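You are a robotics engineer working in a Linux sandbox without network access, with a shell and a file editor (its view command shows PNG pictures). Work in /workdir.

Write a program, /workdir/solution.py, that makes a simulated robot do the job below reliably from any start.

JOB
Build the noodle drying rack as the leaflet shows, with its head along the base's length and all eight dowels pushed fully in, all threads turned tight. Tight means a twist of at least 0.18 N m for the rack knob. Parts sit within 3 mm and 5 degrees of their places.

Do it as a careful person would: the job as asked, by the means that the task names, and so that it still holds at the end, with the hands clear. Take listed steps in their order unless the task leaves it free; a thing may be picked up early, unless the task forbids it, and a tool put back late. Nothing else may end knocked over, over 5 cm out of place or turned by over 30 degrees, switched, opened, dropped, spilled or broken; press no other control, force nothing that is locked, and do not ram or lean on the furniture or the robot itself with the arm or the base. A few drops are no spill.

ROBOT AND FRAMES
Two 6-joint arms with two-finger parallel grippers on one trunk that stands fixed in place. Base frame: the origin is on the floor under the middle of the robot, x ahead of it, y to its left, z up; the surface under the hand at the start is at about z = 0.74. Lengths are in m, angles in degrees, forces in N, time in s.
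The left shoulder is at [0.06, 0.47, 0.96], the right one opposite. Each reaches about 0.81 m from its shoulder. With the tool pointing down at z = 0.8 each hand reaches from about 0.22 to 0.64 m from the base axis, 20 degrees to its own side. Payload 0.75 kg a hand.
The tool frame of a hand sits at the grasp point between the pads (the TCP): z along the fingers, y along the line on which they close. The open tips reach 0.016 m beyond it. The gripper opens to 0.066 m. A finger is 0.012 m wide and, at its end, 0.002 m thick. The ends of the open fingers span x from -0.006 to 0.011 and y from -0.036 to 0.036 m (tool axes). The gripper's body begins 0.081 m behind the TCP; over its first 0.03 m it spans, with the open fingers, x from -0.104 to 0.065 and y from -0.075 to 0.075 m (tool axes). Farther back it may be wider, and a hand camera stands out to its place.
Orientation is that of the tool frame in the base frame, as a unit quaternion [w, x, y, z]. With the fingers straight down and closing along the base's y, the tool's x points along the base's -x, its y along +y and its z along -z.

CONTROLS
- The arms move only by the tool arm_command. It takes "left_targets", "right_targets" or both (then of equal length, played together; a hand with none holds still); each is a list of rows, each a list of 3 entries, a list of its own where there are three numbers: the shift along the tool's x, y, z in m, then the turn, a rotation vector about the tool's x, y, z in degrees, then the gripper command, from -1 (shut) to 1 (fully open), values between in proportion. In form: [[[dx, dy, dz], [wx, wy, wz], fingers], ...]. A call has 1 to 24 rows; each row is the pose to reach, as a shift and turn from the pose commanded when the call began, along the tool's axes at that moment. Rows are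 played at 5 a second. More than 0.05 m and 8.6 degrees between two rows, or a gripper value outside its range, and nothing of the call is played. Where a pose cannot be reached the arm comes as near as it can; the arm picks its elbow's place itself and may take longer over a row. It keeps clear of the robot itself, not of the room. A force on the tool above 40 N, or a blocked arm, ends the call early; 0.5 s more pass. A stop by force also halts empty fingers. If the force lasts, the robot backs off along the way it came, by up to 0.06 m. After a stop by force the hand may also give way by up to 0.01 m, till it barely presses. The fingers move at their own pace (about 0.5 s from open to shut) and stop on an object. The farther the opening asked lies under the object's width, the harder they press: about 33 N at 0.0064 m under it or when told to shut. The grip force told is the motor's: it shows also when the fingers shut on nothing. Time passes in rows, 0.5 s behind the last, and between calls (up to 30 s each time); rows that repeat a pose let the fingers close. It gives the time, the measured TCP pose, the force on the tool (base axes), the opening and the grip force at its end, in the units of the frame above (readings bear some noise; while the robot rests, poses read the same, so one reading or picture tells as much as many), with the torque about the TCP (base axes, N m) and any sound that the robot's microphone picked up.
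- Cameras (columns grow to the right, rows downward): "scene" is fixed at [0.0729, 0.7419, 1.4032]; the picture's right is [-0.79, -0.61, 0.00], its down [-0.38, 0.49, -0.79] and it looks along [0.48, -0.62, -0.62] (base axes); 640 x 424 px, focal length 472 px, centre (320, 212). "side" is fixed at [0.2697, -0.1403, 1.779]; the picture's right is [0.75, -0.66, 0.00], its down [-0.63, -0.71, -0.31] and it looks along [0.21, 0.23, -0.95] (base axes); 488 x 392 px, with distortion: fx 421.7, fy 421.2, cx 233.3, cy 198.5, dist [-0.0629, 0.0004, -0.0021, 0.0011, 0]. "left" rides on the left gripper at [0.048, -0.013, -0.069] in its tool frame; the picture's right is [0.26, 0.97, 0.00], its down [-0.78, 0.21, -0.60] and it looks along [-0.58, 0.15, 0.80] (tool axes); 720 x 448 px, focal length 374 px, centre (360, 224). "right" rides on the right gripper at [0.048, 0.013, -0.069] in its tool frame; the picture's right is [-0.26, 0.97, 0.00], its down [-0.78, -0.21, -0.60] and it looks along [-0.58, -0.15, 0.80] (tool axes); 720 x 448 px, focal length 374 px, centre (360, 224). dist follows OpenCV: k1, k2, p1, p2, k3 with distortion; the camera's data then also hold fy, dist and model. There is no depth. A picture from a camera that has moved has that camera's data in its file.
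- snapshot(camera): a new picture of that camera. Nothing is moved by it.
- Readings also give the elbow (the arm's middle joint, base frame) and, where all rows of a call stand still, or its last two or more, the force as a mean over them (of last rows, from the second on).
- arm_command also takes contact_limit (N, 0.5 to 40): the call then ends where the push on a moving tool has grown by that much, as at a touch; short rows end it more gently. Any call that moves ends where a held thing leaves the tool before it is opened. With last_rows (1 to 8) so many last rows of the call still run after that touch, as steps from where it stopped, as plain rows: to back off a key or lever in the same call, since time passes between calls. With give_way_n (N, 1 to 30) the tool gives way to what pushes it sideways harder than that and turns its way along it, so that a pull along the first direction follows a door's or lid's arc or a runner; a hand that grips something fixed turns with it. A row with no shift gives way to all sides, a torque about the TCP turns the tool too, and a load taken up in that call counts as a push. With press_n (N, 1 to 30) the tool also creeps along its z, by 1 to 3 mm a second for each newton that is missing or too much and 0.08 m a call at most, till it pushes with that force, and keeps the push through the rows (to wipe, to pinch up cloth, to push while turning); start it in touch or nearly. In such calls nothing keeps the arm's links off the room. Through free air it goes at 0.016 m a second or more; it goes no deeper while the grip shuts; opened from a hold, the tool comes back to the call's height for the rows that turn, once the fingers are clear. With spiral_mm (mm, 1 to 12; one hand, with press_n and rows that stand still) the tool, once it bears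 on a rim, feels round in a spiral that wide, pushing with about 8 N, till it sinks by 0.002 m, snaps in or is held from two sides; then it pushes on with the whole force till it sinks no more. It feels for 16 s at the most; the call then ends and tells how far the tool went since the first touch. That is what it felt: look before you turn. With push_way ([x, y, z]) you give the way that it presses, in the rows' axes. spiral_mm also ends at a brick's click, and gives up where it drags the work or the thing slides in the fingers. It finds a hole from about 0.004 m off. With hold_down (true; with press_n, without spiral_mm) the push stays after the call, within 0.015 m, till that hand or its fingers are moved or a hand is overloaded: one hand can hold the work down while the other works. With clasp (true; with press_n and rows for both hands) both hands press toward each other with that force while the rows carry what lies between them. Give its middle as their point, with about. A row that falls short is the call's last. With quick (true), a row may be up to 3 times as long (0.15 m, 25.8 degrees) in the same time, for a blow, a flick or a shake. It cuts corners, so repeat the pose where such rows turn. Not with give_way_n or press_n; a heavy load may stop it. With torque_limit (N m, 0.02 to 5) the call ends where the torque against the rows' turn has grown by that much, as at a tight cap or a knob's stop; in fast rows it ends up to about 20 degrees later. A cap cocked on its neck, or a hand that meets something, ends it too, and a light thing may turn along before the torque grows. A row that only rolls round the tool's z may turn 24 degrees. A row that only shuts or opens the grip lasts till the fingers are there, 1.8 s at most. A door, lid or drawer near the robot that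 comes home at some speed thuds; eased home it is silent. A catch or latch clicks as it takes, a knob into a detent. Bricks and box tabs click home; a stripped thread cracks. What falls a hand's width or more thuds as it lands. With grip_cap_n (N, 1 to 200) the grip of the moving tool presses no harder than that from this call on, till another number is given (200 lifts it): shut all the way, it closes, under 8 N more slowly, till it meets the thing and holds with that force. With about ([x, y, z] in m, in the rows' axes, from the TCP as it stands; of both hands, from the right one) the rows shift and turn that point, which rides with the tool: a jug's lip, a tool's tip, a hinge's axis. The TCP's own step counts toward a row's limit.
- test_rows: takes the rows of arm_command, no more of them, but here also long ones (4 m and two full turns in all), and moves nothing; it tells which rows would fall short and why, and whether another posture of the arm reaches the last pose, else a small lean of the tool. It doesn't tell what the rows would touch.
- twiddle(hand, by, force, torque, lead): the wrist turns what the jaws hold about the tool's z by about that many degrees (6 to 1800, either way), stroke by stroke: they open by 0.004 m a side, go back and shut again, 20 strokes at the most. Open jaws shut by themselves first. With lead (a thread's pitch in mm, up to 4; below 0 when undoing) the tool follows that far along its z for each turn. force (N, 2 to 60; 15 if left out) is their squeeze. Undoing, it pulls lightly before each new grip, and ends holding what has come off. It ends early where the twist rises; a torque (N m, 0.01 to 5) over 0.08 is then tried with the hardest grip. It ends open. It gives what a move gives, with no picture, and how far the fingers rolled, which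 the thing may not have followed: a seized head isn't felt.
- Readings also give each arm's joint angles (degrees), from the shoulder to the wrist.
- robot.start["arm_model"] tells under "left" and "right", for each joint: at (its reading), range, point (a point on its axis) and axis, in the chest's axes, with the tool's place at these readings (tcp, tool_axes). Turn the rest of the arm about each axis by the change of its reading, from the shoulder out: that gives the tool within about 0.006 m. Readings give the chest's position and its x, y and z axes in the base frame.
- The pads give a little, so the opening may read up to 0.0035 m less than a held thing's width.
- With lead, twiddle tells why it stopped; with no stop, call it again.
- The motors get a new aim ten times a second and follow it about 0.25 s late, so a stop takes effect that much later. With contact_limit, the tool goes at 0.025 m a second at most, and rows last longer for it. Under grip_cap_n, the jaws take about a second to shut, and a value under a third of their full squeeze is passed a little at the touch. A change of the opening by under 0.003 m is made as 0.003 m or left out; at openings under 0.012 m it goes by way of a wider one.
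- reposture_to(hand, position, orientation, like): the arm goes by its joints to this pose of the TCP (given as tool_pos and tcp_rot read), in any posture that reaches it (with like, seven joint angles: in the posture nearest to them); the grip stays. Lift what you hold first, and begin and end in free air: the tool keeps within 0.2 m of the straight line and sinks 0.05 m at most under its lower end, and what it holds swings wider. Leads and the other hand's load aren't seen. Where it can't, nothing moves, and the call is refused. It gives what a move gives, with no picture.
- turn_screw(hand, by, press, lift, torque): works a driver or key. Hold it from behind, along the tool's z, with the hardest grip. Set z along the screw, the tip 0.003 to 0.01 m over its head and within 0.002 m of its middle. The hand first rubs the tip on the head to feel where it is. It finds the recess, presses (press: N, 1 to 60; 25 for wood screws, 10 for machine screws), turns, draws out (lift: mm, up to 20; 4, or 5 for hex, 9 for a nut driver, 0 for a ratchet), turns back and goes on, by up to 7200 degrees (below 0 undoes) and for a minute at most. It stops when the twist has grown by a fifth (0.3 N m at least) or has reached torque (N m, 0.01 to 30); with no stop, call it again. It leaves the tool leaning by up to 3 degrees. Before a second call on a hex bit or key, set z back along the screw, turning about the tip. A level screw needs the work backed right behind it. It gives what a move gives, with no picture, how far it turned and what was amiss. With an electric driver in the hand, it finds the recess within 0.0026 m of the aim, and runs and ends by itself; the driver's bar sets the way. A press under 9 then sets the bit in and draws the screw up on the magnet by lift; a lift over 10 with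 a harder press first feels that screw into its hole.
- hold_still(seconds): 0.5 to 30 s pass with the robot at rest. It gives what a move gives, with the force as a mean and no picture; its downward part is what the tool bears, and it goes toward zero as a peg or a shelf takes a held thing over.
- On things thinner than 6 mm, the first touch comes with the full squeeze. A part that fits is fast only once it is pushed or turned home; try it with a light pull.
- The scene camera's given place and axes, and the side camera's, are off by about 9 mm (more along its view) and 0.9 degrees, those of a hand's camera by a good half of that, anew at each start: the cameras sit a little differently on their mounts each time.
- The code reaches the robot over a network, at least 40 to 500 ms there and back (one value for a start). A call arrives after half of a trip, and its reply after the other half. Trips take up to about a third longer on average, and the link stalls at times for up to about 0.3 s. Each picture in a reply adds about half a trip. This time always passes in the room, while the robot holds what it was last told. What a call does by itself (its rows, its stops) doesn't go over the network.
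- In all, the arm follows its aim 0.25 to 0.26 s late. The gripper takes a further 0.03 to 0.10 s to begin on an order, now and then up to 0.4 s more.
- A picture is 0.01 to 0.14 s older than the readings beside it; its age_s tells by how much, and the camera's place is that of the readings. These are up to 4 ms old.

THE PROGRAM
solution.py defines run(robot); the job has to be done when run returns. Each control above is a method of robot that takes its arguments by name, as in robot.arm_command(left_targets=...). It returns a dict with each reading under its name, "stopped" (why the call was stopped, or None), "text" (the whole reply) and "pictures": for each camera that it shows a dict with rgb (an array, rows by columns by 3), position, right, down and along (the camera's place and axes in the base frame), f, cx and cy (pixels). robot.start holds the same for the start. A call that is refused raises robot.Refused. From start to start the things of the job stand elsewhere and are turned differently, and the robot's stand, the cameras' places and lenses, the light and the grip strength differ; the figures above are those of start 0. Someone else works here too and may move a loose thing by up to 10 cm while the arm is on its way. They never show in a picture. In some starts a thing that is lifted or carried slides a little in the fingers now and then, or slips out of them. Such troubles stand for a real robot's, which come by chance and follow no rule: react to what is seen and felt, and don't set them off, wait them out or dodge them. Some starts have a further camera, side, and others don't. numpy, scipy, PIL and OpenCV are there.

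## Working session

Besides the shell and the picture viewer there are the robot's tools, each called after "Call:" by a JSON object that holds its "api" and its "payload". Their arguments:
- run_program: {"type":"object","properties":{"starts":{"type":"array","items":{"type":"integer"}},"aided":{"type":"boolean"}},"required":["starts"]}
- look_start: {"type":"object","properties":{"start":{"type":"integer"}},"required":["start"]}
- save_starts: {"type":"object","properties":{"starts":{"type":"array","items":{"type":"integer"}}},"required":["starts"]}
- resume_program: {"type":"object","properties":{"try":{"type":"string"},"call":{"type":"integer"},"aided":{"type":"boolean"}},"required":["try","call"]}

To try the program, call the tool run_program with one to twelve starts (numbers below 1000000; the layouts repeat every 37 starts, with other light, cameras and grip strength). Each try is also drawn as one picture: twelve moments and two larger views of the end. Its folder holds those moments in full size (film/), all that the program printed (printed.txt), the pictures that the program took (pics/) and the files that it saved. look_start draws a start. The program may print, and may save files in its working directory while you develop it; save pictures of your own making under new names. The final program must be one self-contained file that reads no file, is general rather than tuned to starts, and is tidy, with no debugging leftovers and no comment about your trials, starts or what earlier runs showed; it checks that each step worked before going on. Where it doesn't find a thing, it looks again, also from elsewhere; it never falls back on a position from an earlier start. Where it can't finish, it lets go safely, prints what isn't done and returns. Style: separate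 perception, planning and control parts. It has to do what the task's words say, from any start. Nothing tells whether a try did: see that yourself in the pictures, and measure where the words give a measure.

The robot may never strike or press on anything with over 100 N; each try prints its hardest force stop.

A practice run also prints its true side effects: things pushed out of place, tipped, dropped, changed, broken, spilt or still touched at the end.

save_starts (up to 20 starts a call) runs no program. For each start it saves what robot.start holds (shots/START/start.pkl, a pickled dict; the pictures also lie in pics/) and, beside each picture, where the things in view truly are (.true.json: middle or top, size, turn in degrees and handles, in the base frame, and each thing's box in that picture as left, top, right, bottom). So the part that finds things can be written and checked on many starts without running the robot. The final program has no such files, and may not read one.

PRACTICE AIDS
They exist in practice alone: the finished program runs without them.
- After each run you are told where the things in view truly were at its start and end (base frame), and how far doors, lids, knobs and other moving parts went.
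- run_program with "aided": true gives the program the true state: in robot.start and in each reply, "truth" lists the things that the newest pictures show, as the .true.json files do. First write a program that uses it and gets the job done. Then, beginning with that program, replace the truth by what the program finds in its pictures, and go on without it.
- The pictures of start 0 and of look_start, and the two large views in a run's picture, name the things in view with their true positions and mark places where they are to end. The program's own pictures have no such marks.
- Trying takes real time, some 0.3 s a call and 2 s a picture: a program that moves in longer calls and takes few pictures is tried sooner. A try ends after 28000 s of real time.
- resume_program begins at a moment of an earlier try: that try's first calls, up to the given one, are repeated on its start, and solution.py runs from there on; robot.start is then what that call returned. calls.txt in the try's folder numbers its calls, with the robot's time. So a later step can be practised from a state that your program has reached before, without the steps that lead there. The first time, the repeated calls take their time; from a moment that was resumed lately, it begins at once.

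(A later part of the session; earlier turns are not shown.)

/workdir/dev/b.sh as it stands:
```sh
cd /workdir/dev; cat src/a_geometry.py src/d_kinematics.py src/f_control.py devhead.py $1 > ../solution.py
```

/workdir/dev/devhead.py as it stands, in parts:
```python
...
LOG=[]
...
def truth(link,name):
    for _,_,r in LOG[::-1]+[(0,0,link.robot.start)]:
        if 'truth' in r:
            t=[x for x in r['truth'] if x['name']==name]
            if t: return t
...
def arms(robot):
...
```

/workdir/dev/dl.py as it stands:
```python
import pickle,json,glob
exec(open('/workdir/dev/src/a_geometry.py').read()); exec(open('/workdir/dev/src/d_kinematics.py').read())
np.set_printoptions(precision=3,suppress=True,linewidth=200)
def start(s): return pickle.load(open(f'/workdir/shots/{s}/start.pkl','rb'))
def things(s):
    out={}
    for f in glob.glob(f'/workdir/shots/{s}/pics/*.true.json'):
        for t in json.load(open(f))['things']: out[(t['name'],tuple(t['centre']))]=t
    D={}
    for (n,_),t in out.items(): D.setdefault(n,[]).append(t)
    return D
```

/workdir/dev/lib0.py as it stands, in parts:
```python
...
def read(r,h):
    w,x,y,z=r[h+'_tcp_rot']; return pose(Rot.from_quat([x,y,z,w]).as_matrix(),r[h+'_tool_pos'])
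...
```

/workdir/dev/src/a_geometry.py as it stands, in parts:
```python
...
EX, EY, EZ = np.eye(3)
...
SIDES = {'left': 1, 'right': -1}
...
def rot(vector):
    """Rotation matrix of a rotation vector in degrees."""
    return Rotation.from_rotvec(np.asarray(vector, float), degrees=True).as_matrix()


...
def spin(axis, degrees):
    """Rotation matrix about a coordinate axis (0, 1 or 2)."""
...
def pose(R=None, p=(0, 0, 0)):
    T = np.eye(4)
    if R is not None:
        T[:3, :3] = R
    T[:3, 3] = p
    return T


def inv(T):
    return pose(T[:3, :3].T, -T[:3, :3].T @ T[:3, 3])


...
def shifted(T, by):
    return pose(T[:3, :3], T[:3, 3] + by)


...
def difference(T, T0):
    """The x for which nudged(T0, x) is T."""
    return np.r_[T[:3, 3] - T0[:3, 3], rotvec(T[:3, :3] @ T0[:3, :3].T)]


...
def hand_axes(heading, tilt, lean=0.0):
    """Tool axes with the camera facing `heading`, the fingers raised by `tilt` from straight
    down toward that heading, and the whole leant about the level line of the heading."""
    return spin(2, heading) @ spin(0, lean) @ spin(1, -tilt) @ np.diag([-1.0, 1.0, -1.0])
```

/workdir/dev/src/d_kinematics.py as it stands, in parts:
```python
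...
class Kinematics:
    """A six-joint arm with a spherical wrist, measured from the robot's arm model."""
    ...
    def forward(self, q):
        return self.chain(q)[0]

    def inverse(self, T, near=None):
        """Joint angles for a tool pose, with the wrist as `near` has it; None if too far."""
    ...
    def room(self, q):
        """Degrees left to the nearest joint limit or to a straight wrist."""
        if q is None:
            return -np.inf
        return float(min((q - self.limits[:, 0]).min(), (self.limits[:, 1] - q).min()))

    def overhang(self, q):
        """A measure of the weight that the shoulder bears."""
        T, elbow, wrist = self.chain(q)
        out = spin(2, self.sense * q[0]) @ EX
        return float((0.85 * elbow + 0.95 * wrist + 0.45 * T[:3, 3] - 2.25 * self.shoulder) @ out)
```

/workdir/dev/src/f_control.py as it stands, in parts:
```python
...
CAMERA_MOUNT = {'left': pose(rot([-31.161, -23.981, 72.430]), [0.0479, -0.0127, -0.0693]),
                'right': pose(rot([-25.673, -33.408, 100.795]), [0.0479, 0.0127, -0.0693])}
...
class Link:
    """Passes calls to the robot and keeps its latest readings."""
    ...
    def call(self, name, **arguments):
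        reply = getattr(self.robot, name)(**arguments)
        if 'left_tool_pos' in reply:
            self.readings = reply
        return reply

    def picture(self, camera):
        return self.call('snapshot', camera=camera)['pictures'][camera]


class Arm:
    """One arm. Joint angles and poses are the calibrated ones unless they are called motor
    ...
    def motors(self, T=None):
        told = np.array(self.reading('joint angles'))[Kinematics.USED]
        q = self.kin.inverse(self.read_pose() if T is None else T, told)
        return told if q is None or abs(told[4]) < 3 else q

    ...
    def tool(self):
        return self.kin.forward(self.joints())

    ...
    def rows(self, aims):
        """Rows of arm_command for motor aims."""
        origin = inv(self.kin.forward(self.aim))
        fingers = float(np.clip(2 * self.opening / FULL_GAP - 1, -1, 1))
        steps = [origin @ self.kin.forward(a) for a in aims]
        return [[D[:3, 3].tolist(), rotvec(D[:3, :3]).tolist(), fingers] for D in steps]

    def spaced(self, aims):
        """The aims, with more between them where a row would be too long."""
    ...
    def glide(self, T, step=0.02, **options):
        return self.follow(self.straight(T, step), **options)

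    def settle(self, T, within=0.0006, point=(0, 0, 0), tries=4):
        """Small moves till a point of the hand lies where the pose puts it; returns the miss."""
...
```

```bash
cd /workdir/dev; cat > u2.py <<'EOF'
from dl import *
st=start(0)
def rp(r,h):
    w,x,y,z=r[h+'_tcp_rot']; return pose(Rotation.from_quat([x,y,z,w]).as_matrix(),r[h+'_tool_pos'])
def jac(k,q):
    T=k.forward(q); J=np.array([difference(k.forward(q+1e-3*e),T)/1e-3 for e in np.eye(6)]).T
    J[:3]*=180/np.pi; return J
L=[l for l in pickle.load(open('../runs/019_start0/log.pkl','rb')) if l[0]=='arm_command']
for h in SIDES:
    k=Kinematics(st,h); C=None; X=[];Y=[]
    for n,a,r in L:
        told=np.array(r[h+'_joint angles'])[k.USED]; q=k.inverse(rp(r,h),told)
        if C is None: C=rp(r,h); continue
        if h+'_targets' in a:
            d,w,g=a[h+'_targets'][-1]; C=C@pose(rot(w),d)
        if len(a)==2:
            aim=k.inverse(C,q); tau=-jac(k,q).T@np.r_[r[h+'_contact_force'],r[h+'_ft_torque']]; X.append(aim-q); Y.append(tau); print(h,(aim-q).round(2),tau.round(2),r[h+'_contact_force'])
    X=np.array(X);Y=np.array(Y); print([np.polyfit(X[:,j],Y[:,j],1).round(3) for j in range(6)])
EOF
python3 u2.py
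```

```text
left [-0.03  0.72  0.03  0.41 -0.47 -0.33] [-1.35 -1.01 -3.94  0.66 -3.32  0.04] [-12.5, 9.7, -1.6]
left [ 0.14  0.75 -0.21  0.11 -0.26 -0.36] [-0.57 -0.51 -2.85  0.63 -2.49  0.02] [-9.1, 8.1, -0.7]
left [ 0.25  0.71 -0.28 -0.23 -0.27  0.47] [-1.1  -1.19 -3.41  0.65 -2.7   0.01] [-10.2, 7.9, -1.9]
left [ 0.29  0.68 -0.28 -0.34 -0.3   0.53] [-1.99 -1.26 -4.21  0.53 -3.48  0.01] [-13.8, 9.5, -2.1]
left [ 0.36  0.66 -0.32 -0.29 -0.25  0.71] [-1.25 -1.33 -4.57  0.78 -3.66  0.05] [-14.5, 12.0, -2.5]
left [ 0.61  0.3   0.34  0.1  -0.51  0.21] [-0.63 -2.1  -5.29  1.05 -3.8   0.  ] [-15.4, 14.0, -4.1]
left [ 0.66 -1.29  0.56  0.63 -0.24 -0.07] [ 3.46 -0.07  2.5   0.23  2.37  0.01] [13.1, -4.4, 0.4]
left [ 0.89  0.55 -0.09  1.18 -0.17 -0.32] [ 0.96 -1.86 -5.39  1.48 -3.94  0.01] [-14.7, 17.2, -3.6]
left [ 1.23  0.36  0.    1.09 -0.63  0.05] [ 1.79 -2.79 -6.33  2.05 -4.57  0.1 ] [-14.8, 19.9, -4.7]
left [ 1.48  0.38 -0.14  1.14 -0.57  0.68] [ 2.26 -3.43 -6.77  2.25 -4.51  0.15] [-15.1, 21.1, -6.2]
left [ 1.76  0.22  0.07  1.1  -0.77  0.88] [ 3.63 -1.21 -3.99  1.77 -3.15  0.16] [-8.1, 17.7, -2.0]
left [ 2.   -1.43 -0.33  1.46 -0.75  0.87] [ 5.46 -4.02 -3.56  2.45 -1.3   0.2 ] [1.8, 12.3, -6.5]
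left [ 2.18  0.12  0.32  1.73 -0.95  0.75] [ 4.13 -2.64 -7.29  2.68 -5.48  0.21] [-17.6, 28.1, -4.9]
left [ 2.48 -1.5   0.67  1.77 -1.22  0.83] [ 8.61 -0.7   0.06  2.16  0.63  0.18] [11.0, 10.5, -0.8]
left [ 2.74  0.33  0.08  2.16 -1.06  1.26] [ 6.16 -1.95 -6.81  3.09 -5.42  0.28] [-15.5, 30.9, -3.6]
left [ 3.01  0.52 -0.46  2.3  -0.76  1.41] [ 6.48 -2.24 -7.07  3.23 -5.54  0.29] [-15.4, 31.6, -3.9]
left [ 3.27  0.29 -0.3   2.38 -0.74  1.42] [ 6.76 -2.56 -7.43  3.4  -5.73  0.3 ] [-16.3, 32.9, -4.5]
left [ 3.45  0.3  -0.31  2.32 -0.69  1.46] [ 7.33 -2.85 -7.56  3.56 -5.7   0.31] [-15.9, 33.8, -5.1]
left [ 3.65  0.23 -0.08  2.5  -0.92  1.23] [ 8.19 -3.22 -7.8   3.8  -5.83  0.34] [-15.4, 35.4, -5.7]
left [ 3.84  0.37 -0.38  2.49 -0.68  1.29] [ 7.82 -3.6  -7.84  3.73 -5.68  0.29] [-15.2, 34.1, -6.3]
left [ 3.93  0.14 -0.11  2.84 -0.6   0.61] [ 9.75 -3.74 -7.31  3.97 -5.14  0.18] [-10.8, 34.2, -6.1]
left [ 4.24  0.08 -0.14  2.87 -0.67  0.92] [ 9.07 -4.73 -8.22  4.13 -5.53  0.27] [-13.6, 35.1, -8.1]
[array([ 2.621, -1.193]), array([ 0.007, -2.23 ]), array([ 4.884, -4.936]), array([1.163, 0.623]), array([ 1.68 , -2.789]), array([0.181, 0.036])]
right [ 0.19 -0.93  0.24  0.01  0.63 -0.09] [ 1.32 -0.47  2.26 -0.29  1.66  0.02] [8.5, 4.7, -0.8]
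right [ 0.19  0.97 -0.52 -0.12  0.44  0.23] [-0.84 -0.22 -2.67  0.41 -1.41 -0.1 ] [-8.0, -5.0, -0.7]
right [ 0.29  0.96 -0.31  0.15  0.03 -0.14] [-0.6  -0.1  -2.73  0.47 -1.54 -0.06] [-8.0, -6.0, -0.4]
right [ 0.19  1.09  0.27  0.05  0.58 -0.08] [ 0.65  2.12  1.69 -0.26  0.49  0.05] [0.9, -0.5, 3.9]
right [ 0.33  0.94 -0.29  0.41  0.26 -0.3 ] [-0.02  0.02 -3.5   0.84 -1.86  0.02] [-9.8, -9.4, -0.3]
right [ 0.53  0.9   0.44  0.54 -0.33 -0.19] [ 1.76  2.05  0.83  0.2  -0.07  0.11] [0.5, -4.9, 4.3]
right [ 0.73  1.09 -0.65  0.63 -0.11  0.25] [ 1.15 -0.04 -4.22  1.21 -2.28  0.02] [-10.0, -13.4, 0.1]
right [ 0.94  1.   -0.76  0.63 -0.15  0.5 ] [ 1.71 -0.18 -4.68  1.44 -2.35  0.05] [-10.5, -15.3, -0.2]
right [ 1.17  0.92 -0.69  0.98 -0.29  0.47] [ 2.41  0.07 -4.83  1.6  -2.42  0.05] [-10.7, -17.3, 0.4]
right [ 1.35  0.91 -0.66  1.13 -0.15  0.42] [ 2.94  0.12 -5.22  1.76 -2.5   0.04] [-11.5, -19.2, 0.4]
right [ 1.5   1.01 -0.93  0.99 -0.09  0.57] [ 2.97 -0.47 -5.88  1.89 -2.71  0.01] [-12.1, -19.9, -0.6]
right [ 1.72  0.94 -0.95  1.   -0.15  0.44] [ 3.76 -0.31 -5.63  2.02 -2.45  0.04] [-11.0, -20.8, -0.3]
right [ 1.91  0.88 -0.85  1.22 -0.28  0.24] [ 4.33 -0.11 -6.72  2.25 -2.95 -0.1 ] [-14.2, -24.7, 0.1]
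right [ 2.13  0.93 -1.01  1.2  -0.29  0.49] [ 4.68 -0.08 -6.16  2.3  -2.64  0.02] [-12.2, -24.0, 0.2]
right [ 2.29  0.96 -1.13  1.37 -0.3   0.31] [ 5.8  -0.53 -7.53  2.69 -3.05 -0.07] [-14.2, -28.5, -0.6]
right [ 2.45  0.91 -1.09  1.56 -0.28  0.37] [ 6.32 -0.38 -7.42  2.76 -2.88 -0.08] [-13.9, -29.2, -0.4]
right [ 2.64  0.96 -1.23  1.38 -0.2   0.55] [ 6.88  0.06 -7.49  2.84 -3.   -0.08] [-14.4, -31.1, 0.5]
right [ 2.78  0.93 -1.05  1.53 -0.19  0.38] [ 6.16  0.08 -7.63  2.75 -3.21 -0.05] [-15.8, -30.4, 0.3]
right [ 2.93  1.13 -1.27  1.7  -0.26  0.23] [ 7.02 -0.1  -7.86  2.95 -3.13 -0.07] [-15.3, -32.0, 0.0]
right [ 3.02  1.12 -1.23  1.73 -0.19  0.31] [ 7.73  0.31 -7.22  2.95 -2.85 -0.04] [-13.5, -32.2, 0.9]
right [ 2.66  1.   -1.22  1.84 -0.21  0.36] [ 5.74 -0.24 -8.09  2.86 -3.52  0.07] [-16.8, -30.7, -0.4]
right [ 2.85  0.95 -1.14  1.48 -0.2   1.11] [ 6.23 -0.16 -7.98  2.95 -3.4   0.1 ] [-16.3, -31.4, -0.3]
[array([ 2.536, -0.46 ]), array([ 0.324, -0.222]), array([ 5.971, -0.59 ]), array([1.757, 0.046]), array([ 3.464, -1.912]), array([ 0.022, -0.009])]
```

```bash
cd /workdir/dev; cat > e12.py <<'EOF'
def run(robot):
    link,L,R=arms(robot)
    c=np.array([.405,-.059,.955]); yaw=-101; u=spin(2,yaw+180)@EX; l=spin(2,yaw+90)@EX; m=c+.036*l+.026*u
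    def dow():
        link.picture('left'); t=max(truth(link,'dowel'),key=lambda t:t['centre'][2]); h=truth(link,'rack head')[0]; d=np.array(t['centre'])-h['centre']
        return np.array([d@u-.106,d@l-.036,d[2]])*1000,t['yaw'],float(np.round(np.diff(t['foot_top_z'])[0],3)),h['centre'],h['yaw'],h['tilt']
    e=dow()[0]/1000; T0=shifted(L.tool(),-e[1]*l-(e[2]-.002)*EZ-(e[0]-.004)*u); L.settle(T0)
    TR=shifted(R.tool(),.004*u); R.glide(TR,.002,learn=False)
    for a,b in((0,0),(2,0),(3.5,0),(-2,0),(-3.5,0),(0,2),(0,3.5),(0,-2),(0,-3.5)):
        T=shifted(T0,(a*l+b*EZ)/1000); L.glide(shifted(T,.006*u),.003,learn=False); L.glide(T,.002,learn=False); f=lambda T:(np.array([u,l,EZ])@difference(L.tool(),T)[:3]*1000).round(1)
        T1=shifted(T,-.004*u); L.glide(T1,.002,learn=False); e1=f(shifted(T0,-.004*u))
        T1=shifted(T,-.016*u); L.glide(T1,.002,learn=False); print(a,b,e1,f(T1),*dow())
        L.glide(T,.003,learn=False)
    pickle.dump(LOG,open('log.pkl','wb'))
EOF
sh b.sh e12.py
```

```text
(no output)
```

Call:
{"api": "resume_program", "payload": {"try": "018_start0", "call": 278, "aided": true}}

```text
start 0: the program ran to its end; ended at 544 s after 60 calls; force stops 0; side effects: rack head is still touched; rack dowel is still touched; picture: runs/020_start0/film.png
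truly, at the start (base frame, m): rack base middle [0.478, 0.086, 0.757], turned -163.0 degrees; rack post middle [0.399, 0.37, 0.755], turned 90.0 degrees; rack head middle [0.366, -0.191, 0.755], turned 4.0 degrees; dowel middle [0.456, 0.342, 0.764], turned -88.0 degrees; dowel middle [0.494, 0.343, 0.764], turned -88.0 degrees; dowel middle [0.532, 0.345, 0.764], turned -88.0 degrees; dowel middle [0.57, 0.346, 0.764], turned -88.0 degrees; dowel middle [0.56, -0.248, 0.764], turned -60.0 degrees; dowel middle [0.594, -0.228, 0.764], turned -60.0 degrees; dowel middle [0.627, -0.209, 0.764], turned -60.0 degrees; dowel middle [0.66, -0.19, 0.764], turned -60.0 degrees; rack knob middle [0.314, 0.091, 0.753], turned 6.0 degrees; dowel rest middle [0.512, 0.344, 0.751], turned -88.0 degrees; dowel rest middle [0.61, -0.219, 0.751], turned -60.0 degrees
truly, at the end (base frame, m): rack base middle [0.406, -0.059, 0.757], turned -100.0 degrees; rack post middle [0.406, -0.058, 0.865], turned -10.0 degrees; rack head middle [0.406, -0.058, 0.955], turned -100.0 degrees; dowel middle [0.462, 0.045, 0.958], turned -102.0 degrees; dowel middle [0.496, 0.343, 0.764], turned -88.0 degrees; dowel middle [0.534, 0.344, 0.764], turned -88.0 degrees; dowel middle [0.572, 0.346, 0.764], turned -88.0 degrees; dowel middle [0.56, -0.248, 0.764], turned -60.0 degrees; dowel middle [0.594, -0.228, 0.764], turned -60.0 degrees; dowel middle [0.627, -0.209, 0.764], turned -60.0 degrees; dowel middle [0.66, -0.19, 0.764], turned -60.0 degrees; rack knob middle [0.406, -0.058, 0.983], turned -55.0 degrees; dowel rest middle [0.61, -0.219, 0.751], turned -60.0 degrees; dowel rest middle [0.515, 0.344, 0.751], turned -88.0 degrees; leaflet middle [0.77, 0.232, 0.873], turned -84.0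 degrees
0 0 [0.4 0.7 3.7] [10.7  5.1  0.5] [0.28 2.43 3.  ] -103.0 0.014 [0.407, -0.06, 0.955] -101.0 1
2 0 [ 0.8  2.9 -0.1] [10.2  4.5 -0.5] [-0.51  3.6   3.  ] -102.0 0.017 [0.408, -0.06, 0.955] -101.0 1
3.5 0 [0.7 4.6 0.4] [10.5  5.1  0.5] [0.67 4.39 5.  ] -103.0 0.019 [0.409, -0.061, 0.955] -101.0 1
-2 0 [ 0.5 -1.2  0.5] [ 9.7  5.8 -0.2] [-0.48 -1.5   4.  ] -102.0 0.022 [0.41, -0.061, 0.955] -100.0 1
-3.5 0 [ 1.  -2.3  0.9] [ 9.3  6.4 -1.3] [ 0.31 -2.67  4.  ] -102.0 0.03 [0.41, -0.062, 0.955] -100.0 2
0 2 [0.9 0.7 3.1] [0.9 0.1 1.5] [-9.5  -0.76 10.  ] -102.0 0.038 [0.406, -0.059, 0.955] -100.0 0
0 3.5 [0.6 0.1 4.3] [0.4 0.9 1.8] [-11.47  -0.38  12.  ] -102.0 0.039 [0.406, -0.058, 0.955] -100.0 0
0 -2 [ 0.2  0.5 -1.3] [0.3 0.6 1.9] [-11.47  -0.38   7.  ] -101.0 0.046 [0.406, -0.058, 0.955] -100.0 0
0 -3.5 [ 0.4  1.  -3.5] [-0.2  1.2  2.6] [-11.28   0.6    6.  ] -101.0 0.048 [0.406, -0.058, 0.955] -100.0 0
```

```bash
cd /workdir/dev; cat > e13.py <<'EOF'
def run(robot):
    link=Link(robot); L,R=Arm(link,'left'),Arm(link,'right')
    rng=np.random.default_rng(1); D=[]
    def go(al,ar,hold=3):
        al,ar=L.spaced(al),R.spaced(ar); n=max(len(al),len(ar))+hold; al+=[al[-1]]*(n-len(al)); ar+=[ar[-1]]*(n-len(ar))
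        for i in range(0,n,24):
            r=link.call('arm_command',left_targets=L.rows(al[i:i+24]),right_targets=R.rows(ar[i:i+24])); L.aim=al[i:i+24][-1]; R.aim=ar[i:i+24][-1]
        return r
    def rec(tag):
        for a in(L,R): D.append((tag,a.side,a.aim.copy(),a.motors()))
    go([L.aim+[0,-10,0,0,0,0]],[R.aim+[0,-10,0,0,0,0]])
    k=0
    while k<8:
        T=pose(hand_axes(rng.uniform(-100,0),rng.uniform(0,40),rng.uniform(-20,0)),[rng.uniform(.33,.55),rng.uniform(.17,.4),rng.uniform(.88,1.0)])
        q=L.kin.inverse(T)
        if L.kin.room(q)<20 or q[4]<25: continue
        k+=1; go([q],[q]); s=rng.choice([-1,1],6)
        for sg in(1,-1):
            go([q-sg*2.5*s],[q-sg*2.5*s]); go([q-sg*1.2*s,q],[q-sg*1.2*s,q]); rec((k,'arrive',sg*s))
            link.call('hold_still',seconds=2); rec((k,'wait',sg*s))
            for j in range(1,4): go([q+.2*j*sg*s],[q+.2*j*sg*s]); rec((k,'step',sg*s))
        link.call('hold_still',seconds=15); rec((k,'long',sg*s))
    pickle.dump(D,open('id.pkl','wb'))
EOF
sh b.sh e13.py
```

```text
(no output)
```

Call:
{"api": "run_program", "payload": {"starts": [1,2,3,4], "aided": true}}

```text
start 1: the program ran to its end; ended at 340 s after 113 calls; force stops 0; side effects: none; picture: runs/021_start1/film.png
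truly, at the start (base frame, m): rack base middle [0.552, 0.032, 0.757], turned 145.0 degrees; rack post middle [0.336, 0.145, 0.755], turned 95.0 degrees; rack head middle [0.381, -0.25, 0.755], turned 15.0 degrees; dowel middle [0.473, 0.305, 0.764], turned -86.0 degrees; dowel middle [0.511, 0.308, 0.764], turned -86.0 degrees; dowel middle [0.549, 0.31, 0.764], turned -86.0 degrees; dowel middle [0.587, 0.313, 0.764], turned -86.0 degrees; dowel middle [0.553, -0.255, 0.764], turned -103.0 degrees; dowel middle [0.592, -0.264, 0.764], turned -103.0 degrees; dowel middle [0.629, -0.272, 0.764], turned -103.0 degrees; dowel middle [0.666, -0.281, 0.764], turned -103.0 degrees; rack knob middle [0.335, -0.098, 0.753], turned 28.0 degrees; dowel rest middle [0.529, 0.309, 0.751], turned -86.0 degrees; dowel rest middle [0.61, -0.268, 0.751], turned -103.0 degrees
truly, at the end (base frame, m): rack base middle [0.552, 0.032, 0.757], turned 145.0 degrees; rack post middle [0.336, 0.145, 0.755], turned 95.0 degrees; rack head middle [0.381, -0.25, 0.755], turned 15.0 degrees; dowel middle [0.473, 0.305, 0.764], turned -86.0 degrees; dowel middle [0.511, 0.308, 0.764], turned -86.0 degrees; dowel middle [0.549, 0.31, 0.764], turned -86.0 degrees; dowel middle [0.587, 0.313, 0.764], turned -86.0 degrees; dowel middle [0.553, -0.255, 0.764], turned -103.0 degrees; dowel middle [0.592, -0.264, 0.764], turned -103.0 degrees; dowel middle [0.629, -0.272, 0.764], turned -103.0 degrees; dowel middle [0.666, -0.281, 0.764], turned -103.0 degrees; rack knob middle [0.335, -0.098, 0.753], turned 28.0 degrees; dowel rest middle [0.529, 0.309, 0.751], turned -86.0 degrees; dowel rest middle [0.61, -0.268, 0.751], turned -103.0 degrees

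start 2: the program ran to its end; ended at 308 s after 113 calls; force stops 0; side effects: none; picture: runs/021_start2/film.png
truly, at the start (base frame, m): rack base middle [0.461, -0.064, 0.757], turned 95.0 degrees; rack post middle [0.321, 0.312, 0.755], turned 72.0 degrees; rack head middle [0.332, -0.299, 0.755], turned 14.0 degrees; dowel middle [0.522, 0.271, 0.764], turned -97.0 degrees; dowel middle [0.56, 0.266, 0.764], turned -97.0 degrees; dowel middle [0.598, 0.262, 0.764], turned -97.0 degrees; dowel middle [0.636, 0.257, 0.764], turned -97.0 degrees; dowel middle [0.432, -0.281, 0.764], turned -100.0 degrees; dowel middle [0.471, -0.288, 0.764], turned -100.0 degrees; dowel middle [0.508, -0.294, 0.764], turned -100.0 degrees; dowel middle [0.546, -0.3, 0.764], turned -100.0 degrees; rack knob middle [0.356, 0.11, 0.753], turned 171.0 degrees; dowel rest middle [0.489, -0.291, 0.751], turned -100.0 degrees; dowel rest middle [0.578, 0.264, 0.751], turned -97.0 degrees; leaflet middle [0.706, -0.067, 0.873], turned -84.0 degrees
truly, at the end (base frame, m): rack base middle [0.461, -0.064, 0.757], turned 95.0 degrees; rack post middle [0.321, 0.312, 0.755], turned 72.0 degrees; rack head middle [0.332, -0.299, 0.755], turned 14.0 degrees; dowel middle [0.522, 0.271, 0.764], turned -97.0 degrees; dowel middle [0.56, 0.266, 0.764], turned -97.0 degrees; dowel middle [0.598, 0.262, 0.764], turned -97.0 degrees; dowel middle [0.636, 0.257, 0.764], turned -97.0 degrees; dowel middle [0.432, -0.281, 0.764], turned -100.0 degrees; dowel middle [0.471, -0.288, 0.764], turned -100.0 degrees; dowel middle [0.508, -0.294, 0.764], turned -100.0 degrees; dowel middle [0.546, -0.3, 0.764], turned -100.0 degrees; rack knob middle [0.356, 0.11, 0.753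], turned 171.0 degrees; dowel rest middle [0.489, -0.291, 0.751], turned -100.0 degrees; dowel rest middle [0.578, 0.264, 0.751], turned -97.0 degrees; leaflet middle [0.706, -0.067, 0.873], turned -84.0 degrees

start 3: the program crashed; ended at 2 s after 2 calls; force stops 0; side effects: none; picture: runs/021_start3/film.png
truly, at the start (base frame, m): rack base middle [0.496, 0.042, 0.757], turned -52.0 degrees; rack post middle [0.438, 0.381, 0.755], turned 97.0 degrees; rack head middle [0.351, -0.231, 0.755], turned -172.0 degrees; dowel middle [0.511, 0.36, 0.764], turned -84.0 degrees; dowel middle [0.549, 0.364, 0.764], turned -84.0 degrees; dowel middle [0.586, 0.369, 0.764], turned -84.0 degrees; dowel middle [0.624, 0.373, 0.764], turned -84.0 degrees; dowel middle [0.497, -0.244, 0.764], turned -118.0 degrees; dowel middle [0.532, -0.263, 0.764], turned -118.0 degrees; dowel middle [0.565, -0.281, 0.764], turned -118.0 degrees; dowel middle [0.599, -0.299, 0.764], turned -118.0 degrees; rack knob middle [0.275, -0.024, 0.753], turned -73.0 degrees; dowel rest middle [0.567, 0.367, 0.751], turned -84.0 degrees
truly, at the end (base frame, m): rack base middle [0.496, 0.042, 0.757], turned -52.0 degrees; rack post middle [0.438, 0.381, 0.755], turned 97.0 degrees; rack head middle [0.351, -0.231, 0.755], turned -172.0 degrees; dowel middle [0.511, 0.36, 0.764], turned -84.0 degrees; dowel middle [0.549, 0.364, 0.764], turned -84.0 degrees; dowel middle [0.586, 0.369, 0.764], turned -84.0 degrees; dowel middle [0.624, 0.373, 0.764], turned -84.0 degrees; dowel middle [0.497, -0.244, 0.764], turned -118.0 degrees; dowel middle [0.532, -0.263, 0.764], turned -118.0 degrees; dowel middle [0.565, -0.281, 0.764], turned -118.0 degrees; dowel middle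 [0.599, -0.299, 0.764], turned -118.0 degrees; rack knob middle [0.275, -0.024, 0.753], turned -73.0 degrees; dowel rest middle [0.567, 0.367, 0.751], turned -84.0 degrees
Traceback (most recent call last):
  File "solution.py", line 394, in run
    k+=1; go([q],[q]); s=rng.choice([-1,1],6)
          ~~^^^^^^^^^
  File "solution.py", line 384, in go
    r=link.call('arm_command',left_targets=L.rows(al[i:i+24]),right_targets=R.rows(ar[i:i+24])); L.aim=al[i:i+24][-1]; R.aim=ar[i:i+24][-1]
  File "solution.py", line 339, in _logged
    r=_call(self,name,**a)
  File "solution.py", line 182, in call
    reply = getattr(self.robot, name)(**arguments)
Refused: row 1 steps farther than a row can; nothing moved

start 4: the program crashed; ended at 2 s after 2 calls; force stops 0; side effects: none; picture: runs/021_start4/film.png
truly, at the start (base frame, m): rack base middle [0.52, 0.002, 0.757], turned 33.0 degrees; rack post middle [0.343, 0.262, 0.755], turned 81.0 degrees; rack head middle [0.332, -0.27, 0.755], turned 4.0 degrees; dowel middle [0.452, 0.374, 0.764], turned -120.0 degrees; dowel middle [0.485, 0.355, 0.764], turned -120.0 degrees; dowel middle [0.517, 0.336, 0.764], turned -120.0 degrees; dowel middle [0.55, 0.316, 0.764], turned -120.0 degrees; dowel middle [0.432, -0.285, 0.764], turned -84.0 degrees; dowel middle [0.471, -0.281, 0.764], turned -84.0 degrees; dowel middle [0.509, -0.276, 0.764], turned -84.0 degrees; dowel middle [0.547, -0.272, 0.764], turned -84.0 degrees; rack knob middle [0.315, 0.002, 0.753], turned 169.0 degrees; dowel rest middle [0.5, 0.346, 0.751], turned -120.0 degrees; dowel rest middle [0.489, -0.279, 0.751], turned -84.0 degrees; leaflet middle [0.79, 0.112, 0.873], turned -91.0 degrees
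truly, at the end (base frame, m): rack base middle [0.52, 0.002, 0.757], turned 33.0 degrees; rack post middle [0.343, 0.262, 0.755], turned 81.0 degrees; rack head middle [0.332, -0.27, 0.755], turned 4.0 degrees; dowel middle [0.452, 0.374, 0.764], turned -120.0 degrees; dowel middle [0.485, 0.355, 0.764], turned -120.0 degrees; dowel middle [0.517, 0.336, 0.764], turned -120.0 degrees; dowel middle [0.55, 0.316, 0.764], turned -120.0 degrees; dowel middle [0.432, -0.285, 0.764], turned -84.0 degrees; dowel middle [0.471, -0.281, 0.764], turned -84.0 degrees; dowel middle [0.509, -0.276, 0.764], turned -84.0 degrees; dowel middle [0.547, -0.272, 0.764], turned -84.0 degrees; rack knob middle [0.315, 0.002, 0.753], turned 169.0 degrees; dowel rest middle [0.5, 0.346, 0.751], turned -120.0 degrees; dowel rest middle [0.489, -0.279, 0.751], turned -84.0 degrees
Traceback (most recent call last):
  File "solution.py", line 394, in run
    k+=1; go([q],[q]); s=rng.choice([-1,1],6)
          ~~^^^^^^^^^
  File "solution.py", line 384, in go
    r=link.call('arm_command',left_targets=L.rows(al[i:i+24]),right_targets=R.rows(ar[i:i+24])); L.aim=al[i:i+24][-1]; R.aim=ar[i:i+24][-1]
  File "solution.py", line 339, in _logged
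    r=_call(self,name,**a)
  File "solution.py", line 182, in call
    reply = getattr(self.robot, name)(**arguments)
Refused: row 1 steps farther than a row can; nothing moved
```

```bash
cd /workdir/dev; cat > u3.py <<'EOF'
from dl import *
np.set_printoptions(precision=2,suppress=True,linewidth=200)
k=Kinematics(start(0),'left')
for s in(1,2):
  D=pickle.load(open(f'../runs/021_start{s}/id.pkl','rb'))
  for h in SIDES:
    E=[(t,a-q,q) for t,side,a,q in D if side==h]
    A={}
    for (i,tag,w),e,q in E: A.setdefault((i,tag),[]).append((w,e,q))
    half=np.array([(A[i,'arrive'][0][1]-A[i,'arrive'][1][1])/2*A[i,'arrive'][0][0] for i in range(1,9)])
    mid=np.array([(A[i,'arrive'][0][1]+A[i,'arrive'][1][1])/2 for i in range(1,9)])
    oh=np.array([k.overhang(A[i,'arrive'][0][2]) for i in range(1,9)])
    print(s,h,'half',half.mean(0),half.std(0),'mid',mid.mean(0),mid.std(0))
    if h=='left': print(np.c_[half,mid,oh])
    dw=np.array([(A[i,'wait'][j][1]-A[i,'arrive'][j][1])*A[i,'wait'][j][0] for i in range(1,9) for j in(0,1)]); print(' wait',dw.mean(0),dw.std(0))
    for n in range(3):
        dw=np.array([(A[i,'step'][3*j+n][1]-A[i,'arrive'][j][1])*A[i,'wait'][j][0] for i in range(1,9) for j in(0,1)]); print(' step',n,dw.mean(0),dw.std(0))
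    dw=np.array([(A[i,'long'][0][1]-A[i,'step'][5][1])*A[i,'long'][0][0] for i in range(1,9)]); print(' long',dw.mean(0),dw.std(0))
EOF
python3 u3.py
```

```text
1 left half [0.1  0.97 0.37 0.19 0.19 0.08] [0.09 0.13 0.13 0.13 0.18 0.21] mid [ 0.13 -0.44 -0.11 -0.47 -0.16  0.38] [0.08 0.27 0.19 0.18 0.15 0.12]
[[ 0.03  1.11  0.42  0.47  0.06  0.52  0.03 -0.71 -0.06 -0.53 -0.21  0.17  0.8 ]
 [ 0.05  1.02  0.53  0.23  0.44 -0.08  0.07 -0.55 -0.12 -0.63 -0.25  0.35  0.64]
 [ 0.14  0.89  0.36  0.15  0.39  0.14  0.14 -0.25 -0.07 -0.27 -0.35  0.35  0.58]
 [ 0.2   0.96  0.3   0.15  0.05  0.1   0.08 -0.64 -0.12 -0.13  0.04  0.39  0.78]
 [ 0.09  0.95  0.12  0.09 -0.03  0.18  0.03  0.   -0.54 -0.42  0.04  0.43  0.5 ]
 [-0.07  0.86  0.38  0.11  0.39 -0.06  0.2  -0.29 -0.14 -0.51 -0.06  0.5   0.4 ]
 [ 0.15  1.19  0.56  0.03  0.21  0.06  0.18 -0.85  0.15 -0.64 -0.13  0.26  0.83]
 [ 0.19  0.76  0.3   0.3  -0.01 -0.21  0.28 -0.28  0.03 -0.67 -0.36  0.6   0.37]]
 wait [ 0.   -0.06 -0.15 -0.02 -0.02 -0.01] [0.04 0.07 0.04 0.08 0.07 0.09]
 step 0 [-0.01  0.   -0.06  0.01  0.04  0.03] [0.11 0.12 0.09 0.25 0.17 0.23]
 step 1 [ 0.03  0.   -0.01 -0.02 -0.03 -0.01] [0.15 0.12 0.14 0.28 0.2  0.34]
 step 2 [ 0.04 -0.01  0.01 -0.05 -0.1  -0.04] [0.1  0.15 0.21 0.22 0.22 0.27]
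 long [-0.08 -0.35 -0.37  0.   -0.11 -0.05] [0.05 0.12 0.13 0.1  0.11 0.11]
1 right half [0.09 1.06 0.45 0.25 0.25 0.23] [0.12 0.16 0.12 0.08 0.14 0.11] mid [ 0.25 -0.23 -0.15 -0.73 -0.19  0.48] [0.08 0.31 0.2  0.27 0.25 0.25]
 wait [-0.   -0.04 -0.09 -0.03 -0.03  0.  ] [0.03 0.04 0.08 0.06 0.11 0.08]
 step 0 [ 0.01 -0.07 -0.12 -0.05  0.   -0.08] [0.1  0.12 0.13 0.3  0.18 0.26]
 step 1 [ 0.   -0.11 -0.08 -0.11 -0.01 -0.04] [0.19 0.16 0.13 0.28 0.2  0.32]
 step 2 [ 0.   -0.1  -0.06 -0.14  0.05 -0.06] [0.13 0.16 0.17 0.22 0.18 0.19]
 long [-0.07 -0.33 -0.37  0.   -0.17 -0.02] [0.06 0.06 0.16 0.07 0.13 0.09]
2 left half [0.18 0.9  0.37 0.2  0.16 0.19] [0.08 0.16 0.16 0.19 0.16 0.25] mid [ 0.19 -0.34  0.02 -0.45 -0.27  0.37] [0.13 0.26 0.2  0.22 0.2  0.28]
[[ 0.05  1.1   0.56  0.69  0.31  0.76  0.18 -0.79  0.35 -0.28 -0.62  0.02  0.8 ]
 [ 0.14  0.89  0.33  0.14  0.35  0.01  0.13 -0.38  0.09 -0.52 -0.41  0.31  0.64]
 [ 0.25  0.9   0.42  0.11  0.09  0.3   0.19 -0.25  0.01 -0.19 -0.09  0.24  0.59]
 [ 0.14  0.94  0.01  0.21 -0.18  0.17  0.05 -0.43  0.07 -0.18 -0.2   0.14  0.78]
 [ 0.3   0.78  0.53  0.13  0.2  -0.07  0.36  0.1  -0.39 -0.4  -0.13  0.62  0.5 ]
 [ 0.17  0.63  0.41  0.02  0.19  0.05  0.1  -0.25  0.04 -0.57 -0.03  0.48  0.4 ]
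 [ 0.11  1.16  0.3   0.08  0.08  0.05  0.11 -0.59  0.1  -0.55 -0.49  0.22  0.83]
 [ 0.27  0.82  0.4   0.2   0.23  0.26  0.44 -0.15 -0.09 -0.88 -0.23  0.95  0.37]]
 wait [-0.01 -0.08 -0.12 -0.01 -0.05 -0.01] [0.04 0.04 0.05 0.07 0.05 0.08]
 step 0 [-0.02 -0.02 -0.12  0.05  0.06  0.  ] [0.11 0.14 0.16 0.19 0.15 0.22]
 step 1 [-0.02  0.05 -0.08 -0.05  0.04  0.02] [0.09 0.19 0.21 0.19 0.26 0.23]
 step 2 [-0.08  0.08 -0.05 -0.1   0.01  0.05] [0.16 0.21 0.25 0.25 0.35 0.25]
 long [-0.11 -0.38 -0.36 -0.06 -0.1  -0.02] [0.06 0.11 0.15 0.11 0.1  0.16]
2 right half [0.16 1.02 0.41 0.06 0.27 0.14] [0.13 0.2  0.14 0.06 0.12 0.18] mid [ 0.15 -0.26 -0.04 -0.31 -0.28  0.11] [0.16 0.34 0.26 0.14 0.2  0.26]
 wait [-0.02 -0.05 -0.08  0.   -0.02 -0.02] [0.03 0.04 0.06 0.04 0.08 0.07]
 step 0 [-0.   -0.05 -0.03  0.13  0.01  0.01] [0.12 0.13 0.13 0.19 0.15 0.25]
 step 1 [-0.03 -0.09 -0.12  0.02 -0.01 -0.02] [0.16 0.18 0.24 0.18 0.28 0.29]
 step 2 [-0.05 -0.07 -0.14  0.08 -0.05 -0.02] [0.17 0.14 0.2  0.19 0.2  0.3 ]
 long [-0.1  -0.33 -0.29 -0.03 -0.08 -0.07] [0.06 0.12 0.05 0.11 0.08 0.13]
```

```bash
cd /workdir/dev; cat > u4.py <<'EOF'
from dl import *
np.set_printoptions(precision=2,suppress=True,linewidth=200)
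k=Kinematics(start(0),'left')
D=[d for d in pickle.load(open(f'../runs/021_start2/id.pkl','rb')) if d[1]=='left']
for i in (2,3,5):
    E=[d for d in D if d[0][0]==i]; a0=E[0][2]; s=E[0][0][2]; print(a0,s)
    for t,_,a,q in E: print(f'{t[1]:7s}',((a-a0)*s)[0].round(2),(q-a0)*s,difference(k.forward(q),k.forward(a))[:3]*1000)
EOF
python3 u4.py
```

```text
[   3.44   12.88  107.64   30.87   73.41 -104.  ] [-1 -1  1 -1 -1 -1]
arrive  -0.0 [-0.01 -1.27 -0.42 -0.67 -0.76  0.3 ] [-0.75 -2.34 -4.38]
wait    -0.0 [-0.02 -1.15 -0.31 -0.6  -0.64  0.2 ] [-0.94 -2.14 -4.28]
step    0.2 [ 0.15 -1.17 -0.28 -0.49 -0.59  0.35] [-0.61 -2.64 -4.63]
step    0.4 [ 0.28 -0.54  0.36 -0.29  0.25  0.42] [-0.77 -2.74 -4.38]
step    0.6 [ 0.51 -0.54  0.36 -0.22  0.15  0.59] [-0.62 -3.13 -4.33]
arrive  -0.0 [ 0.27  0.52  0.24 -0.38 -0.06  0.31] [-0.34  0.56  2.82]
wait    -0.0 [ 0.25  0.46  0.09 -0.38 -0.13  0.24] [0.16 0.36 3.12]
step    -0.2 [ 0.07  0.27  0.06 -0.68 -0.21  0.22] [-0.27  0.26  2.57]
step    -0.4 [-0.1   0.21 -0.07 -0.75 -0.33  0.2 ] [-0.28  0.86  2.91]
step    -0.6 [-0.42 -0.08 -0.29 -1.01 -0.69 -0.15] [-0.99 -0.04  2.66]
long    -0.6 [-0.49 -0.28 -0.66 -1.02 -0.84 -0.22] [ 0.31 -0.64  3.06]
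[ 23.66   3.9   98.02  11.8   76.55 -58.13] [ 1  1 -1  1 -1  1]
arrive  0.0 [-0.44 -0.65 -0.41  0.08 -0.17 -0.54] [-1.29  3.41  2.21]
wait    0.0 [-0.42 -0.61 -0.29  0.11 -0.14 -0.51] [-0.79  2.91  2.61]
step    0.2 [-0.07 -0.4   0.    0.1  -0.14 -0.16] [-1.28  2.85  2.84]
step    0.4 [ 0.16 -0.22  0.02  0.33 -0.03 -0.16] [-2.46  3.    2.07]
step    0.6 [ 0.21 -0.19  0.09  0.82  0.66  0.05] [-1.32  2.65  2.79]
arrive  0.0 [ 0.07  1.14  0.43  0.3  -0.    0.06] [ 1.81 -2.39 -5.19]
wait    0.0 [0.04 1.05 0.3  0.3  0.02 0.02] [ 1.41 -1.99 -5.19]
step    -0.2 [-0.22  0.95  0.18  0.42 -0.06 -0.42] [ 2.01 -2.93 -5.22]
step    -0.4 [-0.29  0.79 -0.   -0.07 -0.39 -0.44] [ 1.62 -2.66 -5.55]
step    -0.6 [-0.78  0.47 -0.41 -0.07 -0.38 -0.77] [ 2.05 -1.49 -5.68]
long    -0.6 [-0.81  0.1  -0.67 -0.18 -0.46 -0.76] [ 0.75 -0.29 -4.68]
[ 14.58  -1.31 109.98  22.9   79.62 -85.26] [-1  1  1 -1 -1  1]
arrive  -0.0 [ 0.06 -0.88 -0.14 -0.53 -0.34 -0.55] [-0.91 -1.21  6.28]
wait    -0.0 [-0.02 -0.84 -0.11 -0.47 -0.34 -0.47] [-1.21 -1.41  5.88]
step    0.2 [ 0.47 -0.63  0.1  -0.49 -0.19 -0.58] [-0.72 -0.63  6.05]
step    0.4 [ 0.49 -0.52  0.28 -0.03  0.06 -0.34] [-0.8  -0.77  6.3 ]
step    0.6 [ 0.83 -0.35  0.53 -0.01  0.25  0.12] [-0.76 -0.6   6.45]
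arrive  -0.0 [ 0.66  0.68  0.92 -0.27  0.07 -0.69] [-2.32  3.4  -7.52]
wait    -0.0 [ 0.58  0.59  0.78 -0.24  0.01 -0.72] [-2.02  2.99 -6.42]
step    -0.2 [ 0.4   0.59  0.44 -0.47 -0.18 -0.75] [-1.19  2.81 -6.88]
step    -0.4 [ 0.16  0.41  0.21 -0.68 -0.43 -0.75] [-1.23  2.53 -6.76]
step    -0.6 [ 0.02  0.37 -0.11 -0.9  -0.65 -0.81] [-0.45  2.63 -7.14]
long    -0.6 [-0.07  0.05 -0.5  -0.95 -0.84 -0.88] [ 0.35  1.73 -3.44]
```

```bash
cd /workdir/dev; cat > u5.py <<'EOF'
from dl import *
exec(open('src/f_control.py').read())
np.set_printoptions(precision=2,suppress=True,linewidth=200)
st=start(0)
def rp(r,h):
    w,x,y,z=r[h+'_tcp_rot']; return pose(Rotation.from_quat([x,y,z,w]).as_matrix(),r[h+'_tool_pos'])
log,pics=pickle.load(open('../runs/004_start0/log.pkl','rb'))
for h in SIDES:
    k=Kinematics(st,h); E=[];F=[]
    for t,hh,p,_,r in pics:
        if hh!=h: continue
        told=np.array(r[h+'_joint angles'])[k.USED]; T=rp(r,h); Tc=pose(np.c_[p['right'],p['down'],p['along']],p['position'])@inv(CAMERA_MOUNT[h])
        E.append(difference(Tc,T)*[1000,1000,1000,1,1,1]); F.append(np.r_[k.inverse(T,told)-told,difference(k.forward(told),T)*[1000,1000,1000,1,1,1]])
    print(np.mean(E,0),np.std(E,0),'\n',np.mean(F,0),np.std(F,0))
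print(p['right'],p['position'])
L=[l for l in pickle.load(open('../runs/020_start0/log.pkl','rb')) if l[0]=='arm_command']
k=Kinematics(st,'left'); C=None
for n,a,r in L[:24]:
    told=np.array(r['left_joint angles'])[k.USED]; q=k.inverse(rp(r,'left'),told)
    if C is None: C=rp(r,'left'); q0=q; continue
    if 'left_targets' in a:
        d,w,g=a['left_targets'][-1]; C=C@pose(rot(w),d)
        print(k.inverse(C,q)-q0,q-q0,q-told)
EOF
python3 u5.py
```

```text
[ 0.98  0.89  0.12 -0.03  0.   -0.01] [0.22 0.2  0.21 0.05 0.07 0.07] 
 [ 0.   -0.04 -0.    0.02  0.    0.04  0.03  0.1  -0.28  0.03  0.01 -0.05] [0.03 0.05 0.08 0.07 0.08 0.08 0.21 0.25 0.25 0.06 0.07 0.06]
[ 1.3  -0.86 -0.19 -0.04  0.03  0.  ] [0.16 0.24 0.17 0.08 0.07 0.06] 
 [-0.   -0.05  0.08  0.   -0.06  0.02  0.08  0.1  -0.06 -0.03  0.02  0.03] [0.04 0.06 0.1  0.06 0.09 0.07 0.29 0.28 0.31 0.05 0.05 0.06]
[ 0.22  0.97 -0.1 ] [ 0.44 -0.54  0.98]
[-0.21  0.24 -0.1   0.24  0.02 -0.24] [-0.24  0.13 -0.19  0.17  0.15 -0.21] [-0.   -0.01  0.03 -0.03  0.02 -0.03]
[-0.11  0.39  0.28  0.31 -0.21 -0.08] [-0.19  0.84 -0.1   0.44 -0.1  -0.25] [-0.06  0.01  0.02  0.04  0.07 -0.06]
[-0.13 -0.56 -0.1   0.14  0.01 -0.02] [-0.16  0.76 -0.52  0.41  0.26 -0.18] [-0.02 -0.07  0.1   0.11 -0.07  0.  ]
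[-0.78 -1.38  1.37  0.28 -0.22 -0.91] [-0.83 -0.09  0.56  0.47 -0.12 -1.16] [ 0.    0.08 -0.12  0.07  0.06  0.13]
[-0.1  -0.17  0.17  0.04 -0.14 -0.  ] [-0.18  0.26 -0.24  0.17 -0.07  0.09] [-0.04 -0.07  0.08  0.06 -0.1  -0.03]
[ 0.3   0.2  -0.48 -0.04 -0.14  0.52] [ 0.18  0.46 -1.03  0.04  0.15  0.57] [ 0.01  0.02 -0.11  0.14  0.12 -0.04]
[ 1.5   1.34 -2.53 -0.45 -0.15  2.1 ] [ 0.38  1.55 -2.56 -0.81  0.23  1.61] [ 0.01  0.02 -0.04  0.09 -0.   -0.01]
[-0.16 -0.85  0.43  0.11 -0.23 -0.14] [-0.24  0.17  0.13  0.2  -0.29 -0.48] [-0.   -0.06  0.05  0.1  -0.02 -0.1 ]
[-0.86 -0.27  0.35  0.23  0.18 -0.8 ] [-1.06  0.23 -0.03  0.44  0.48 -1.09] [-0.03 -0.   -0.01  0.04 -0.05  0.  ]
[-0.19  0.26 -0.59 -0.01  0.09  0.12] [-0.39  0.99 -1.35  0.17  0.32 -0.04] [-0.05  0.06 -0.03  0.07  0.09 -0.05]
[ 0.22  0.62 -1.25 -0.13  0.18  0.64] [ 0.05  1.08 -1.42  0.06  0.09  0.51] [-0.02 -0.05  0.1   0.15 -0.14 -0.1 ]
[ 1.41  1.78 -3.32 -0.51  0.27  2.22] [ 0.33  1.96 -3.07 -0.69  0.35  1.68] [ 0.07  0.03 -0.15  0.    0.12  0.07]
[-0.25 -0.43 -0.33  0.06  0.13 -0.02] [-0.34  0.56 -0.52  0.1   0.08 -0.35] [-0.   -0.08  0.   -0.   -0.05  0.14]
[-0.92 -0.3  -0.08  0.18  0.42 -0.7 ] [-1.14  0.57 -0.38  0.71  0.09 -1.21] [-0.01  0.04  0.04  0.2  -0.04 -0.13]
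[-0.25  0.58 -1.17 -0.06  0.42  0.21] [-0.56  0.82 -0.99  0.33  0.27 -0.16] [-0.02 -0.02  0.03  0.13 -0.06  0.12]
[ 0.15  0.95 -1.83 -0.17  0.43  0.73] [-0.03  1.51 -2.26  0.02  0.56  0.9 ] [ 0.    0.08 -0.14  0.02  0.03  0.19]
[ 1.35  2.11 -3.92 -0.55  0.53  2.31] [ 0.22  2.38 -4.01 -0.81  0.86  1.86] [-0.04 -0.05  0.01  0.08  0.03 -0.05]
[-0.31 -0.1  -0.9   0.01  0.33  0.07] [-0.32  1.1  -1.54 -0.13  0.43 -0.08] [ 0.01 -0.13  0.08 -0.04 -0.1   0.11]
[-0.69 -1.79  2.11  0.34 -0.52 -1.03] [-0.8  -0.82  1.93  0.46 -0.64 -1.33] [ 0.03 -0.05 -0.05 -0.05  0.03  0.15]
[-0.01 -0.59  0.92  0.1  -0.46 -0.12] [-0.25 -0.17  0.71  0.3  -0.38 -0.46] [-0.01 -0.   -0.07  0.1   0.09  0.02]
[ 0.39 -0.23  0.28 -0.02 -0.46  0.4 ] [ 0.26  0.27 -0.12  0.09 -0.33  0.42] [-0.01  0.03  0.   -0.02  0.04  0.  ]
[ 1.59  0.91 -1.76 -0.39 -0.39  1.98] [ 0.59  1.38 -2.19 -0.96 -0.06  1.87] [ 0.02  0.05 -0.07 -0.06  0.12  0.16]
```

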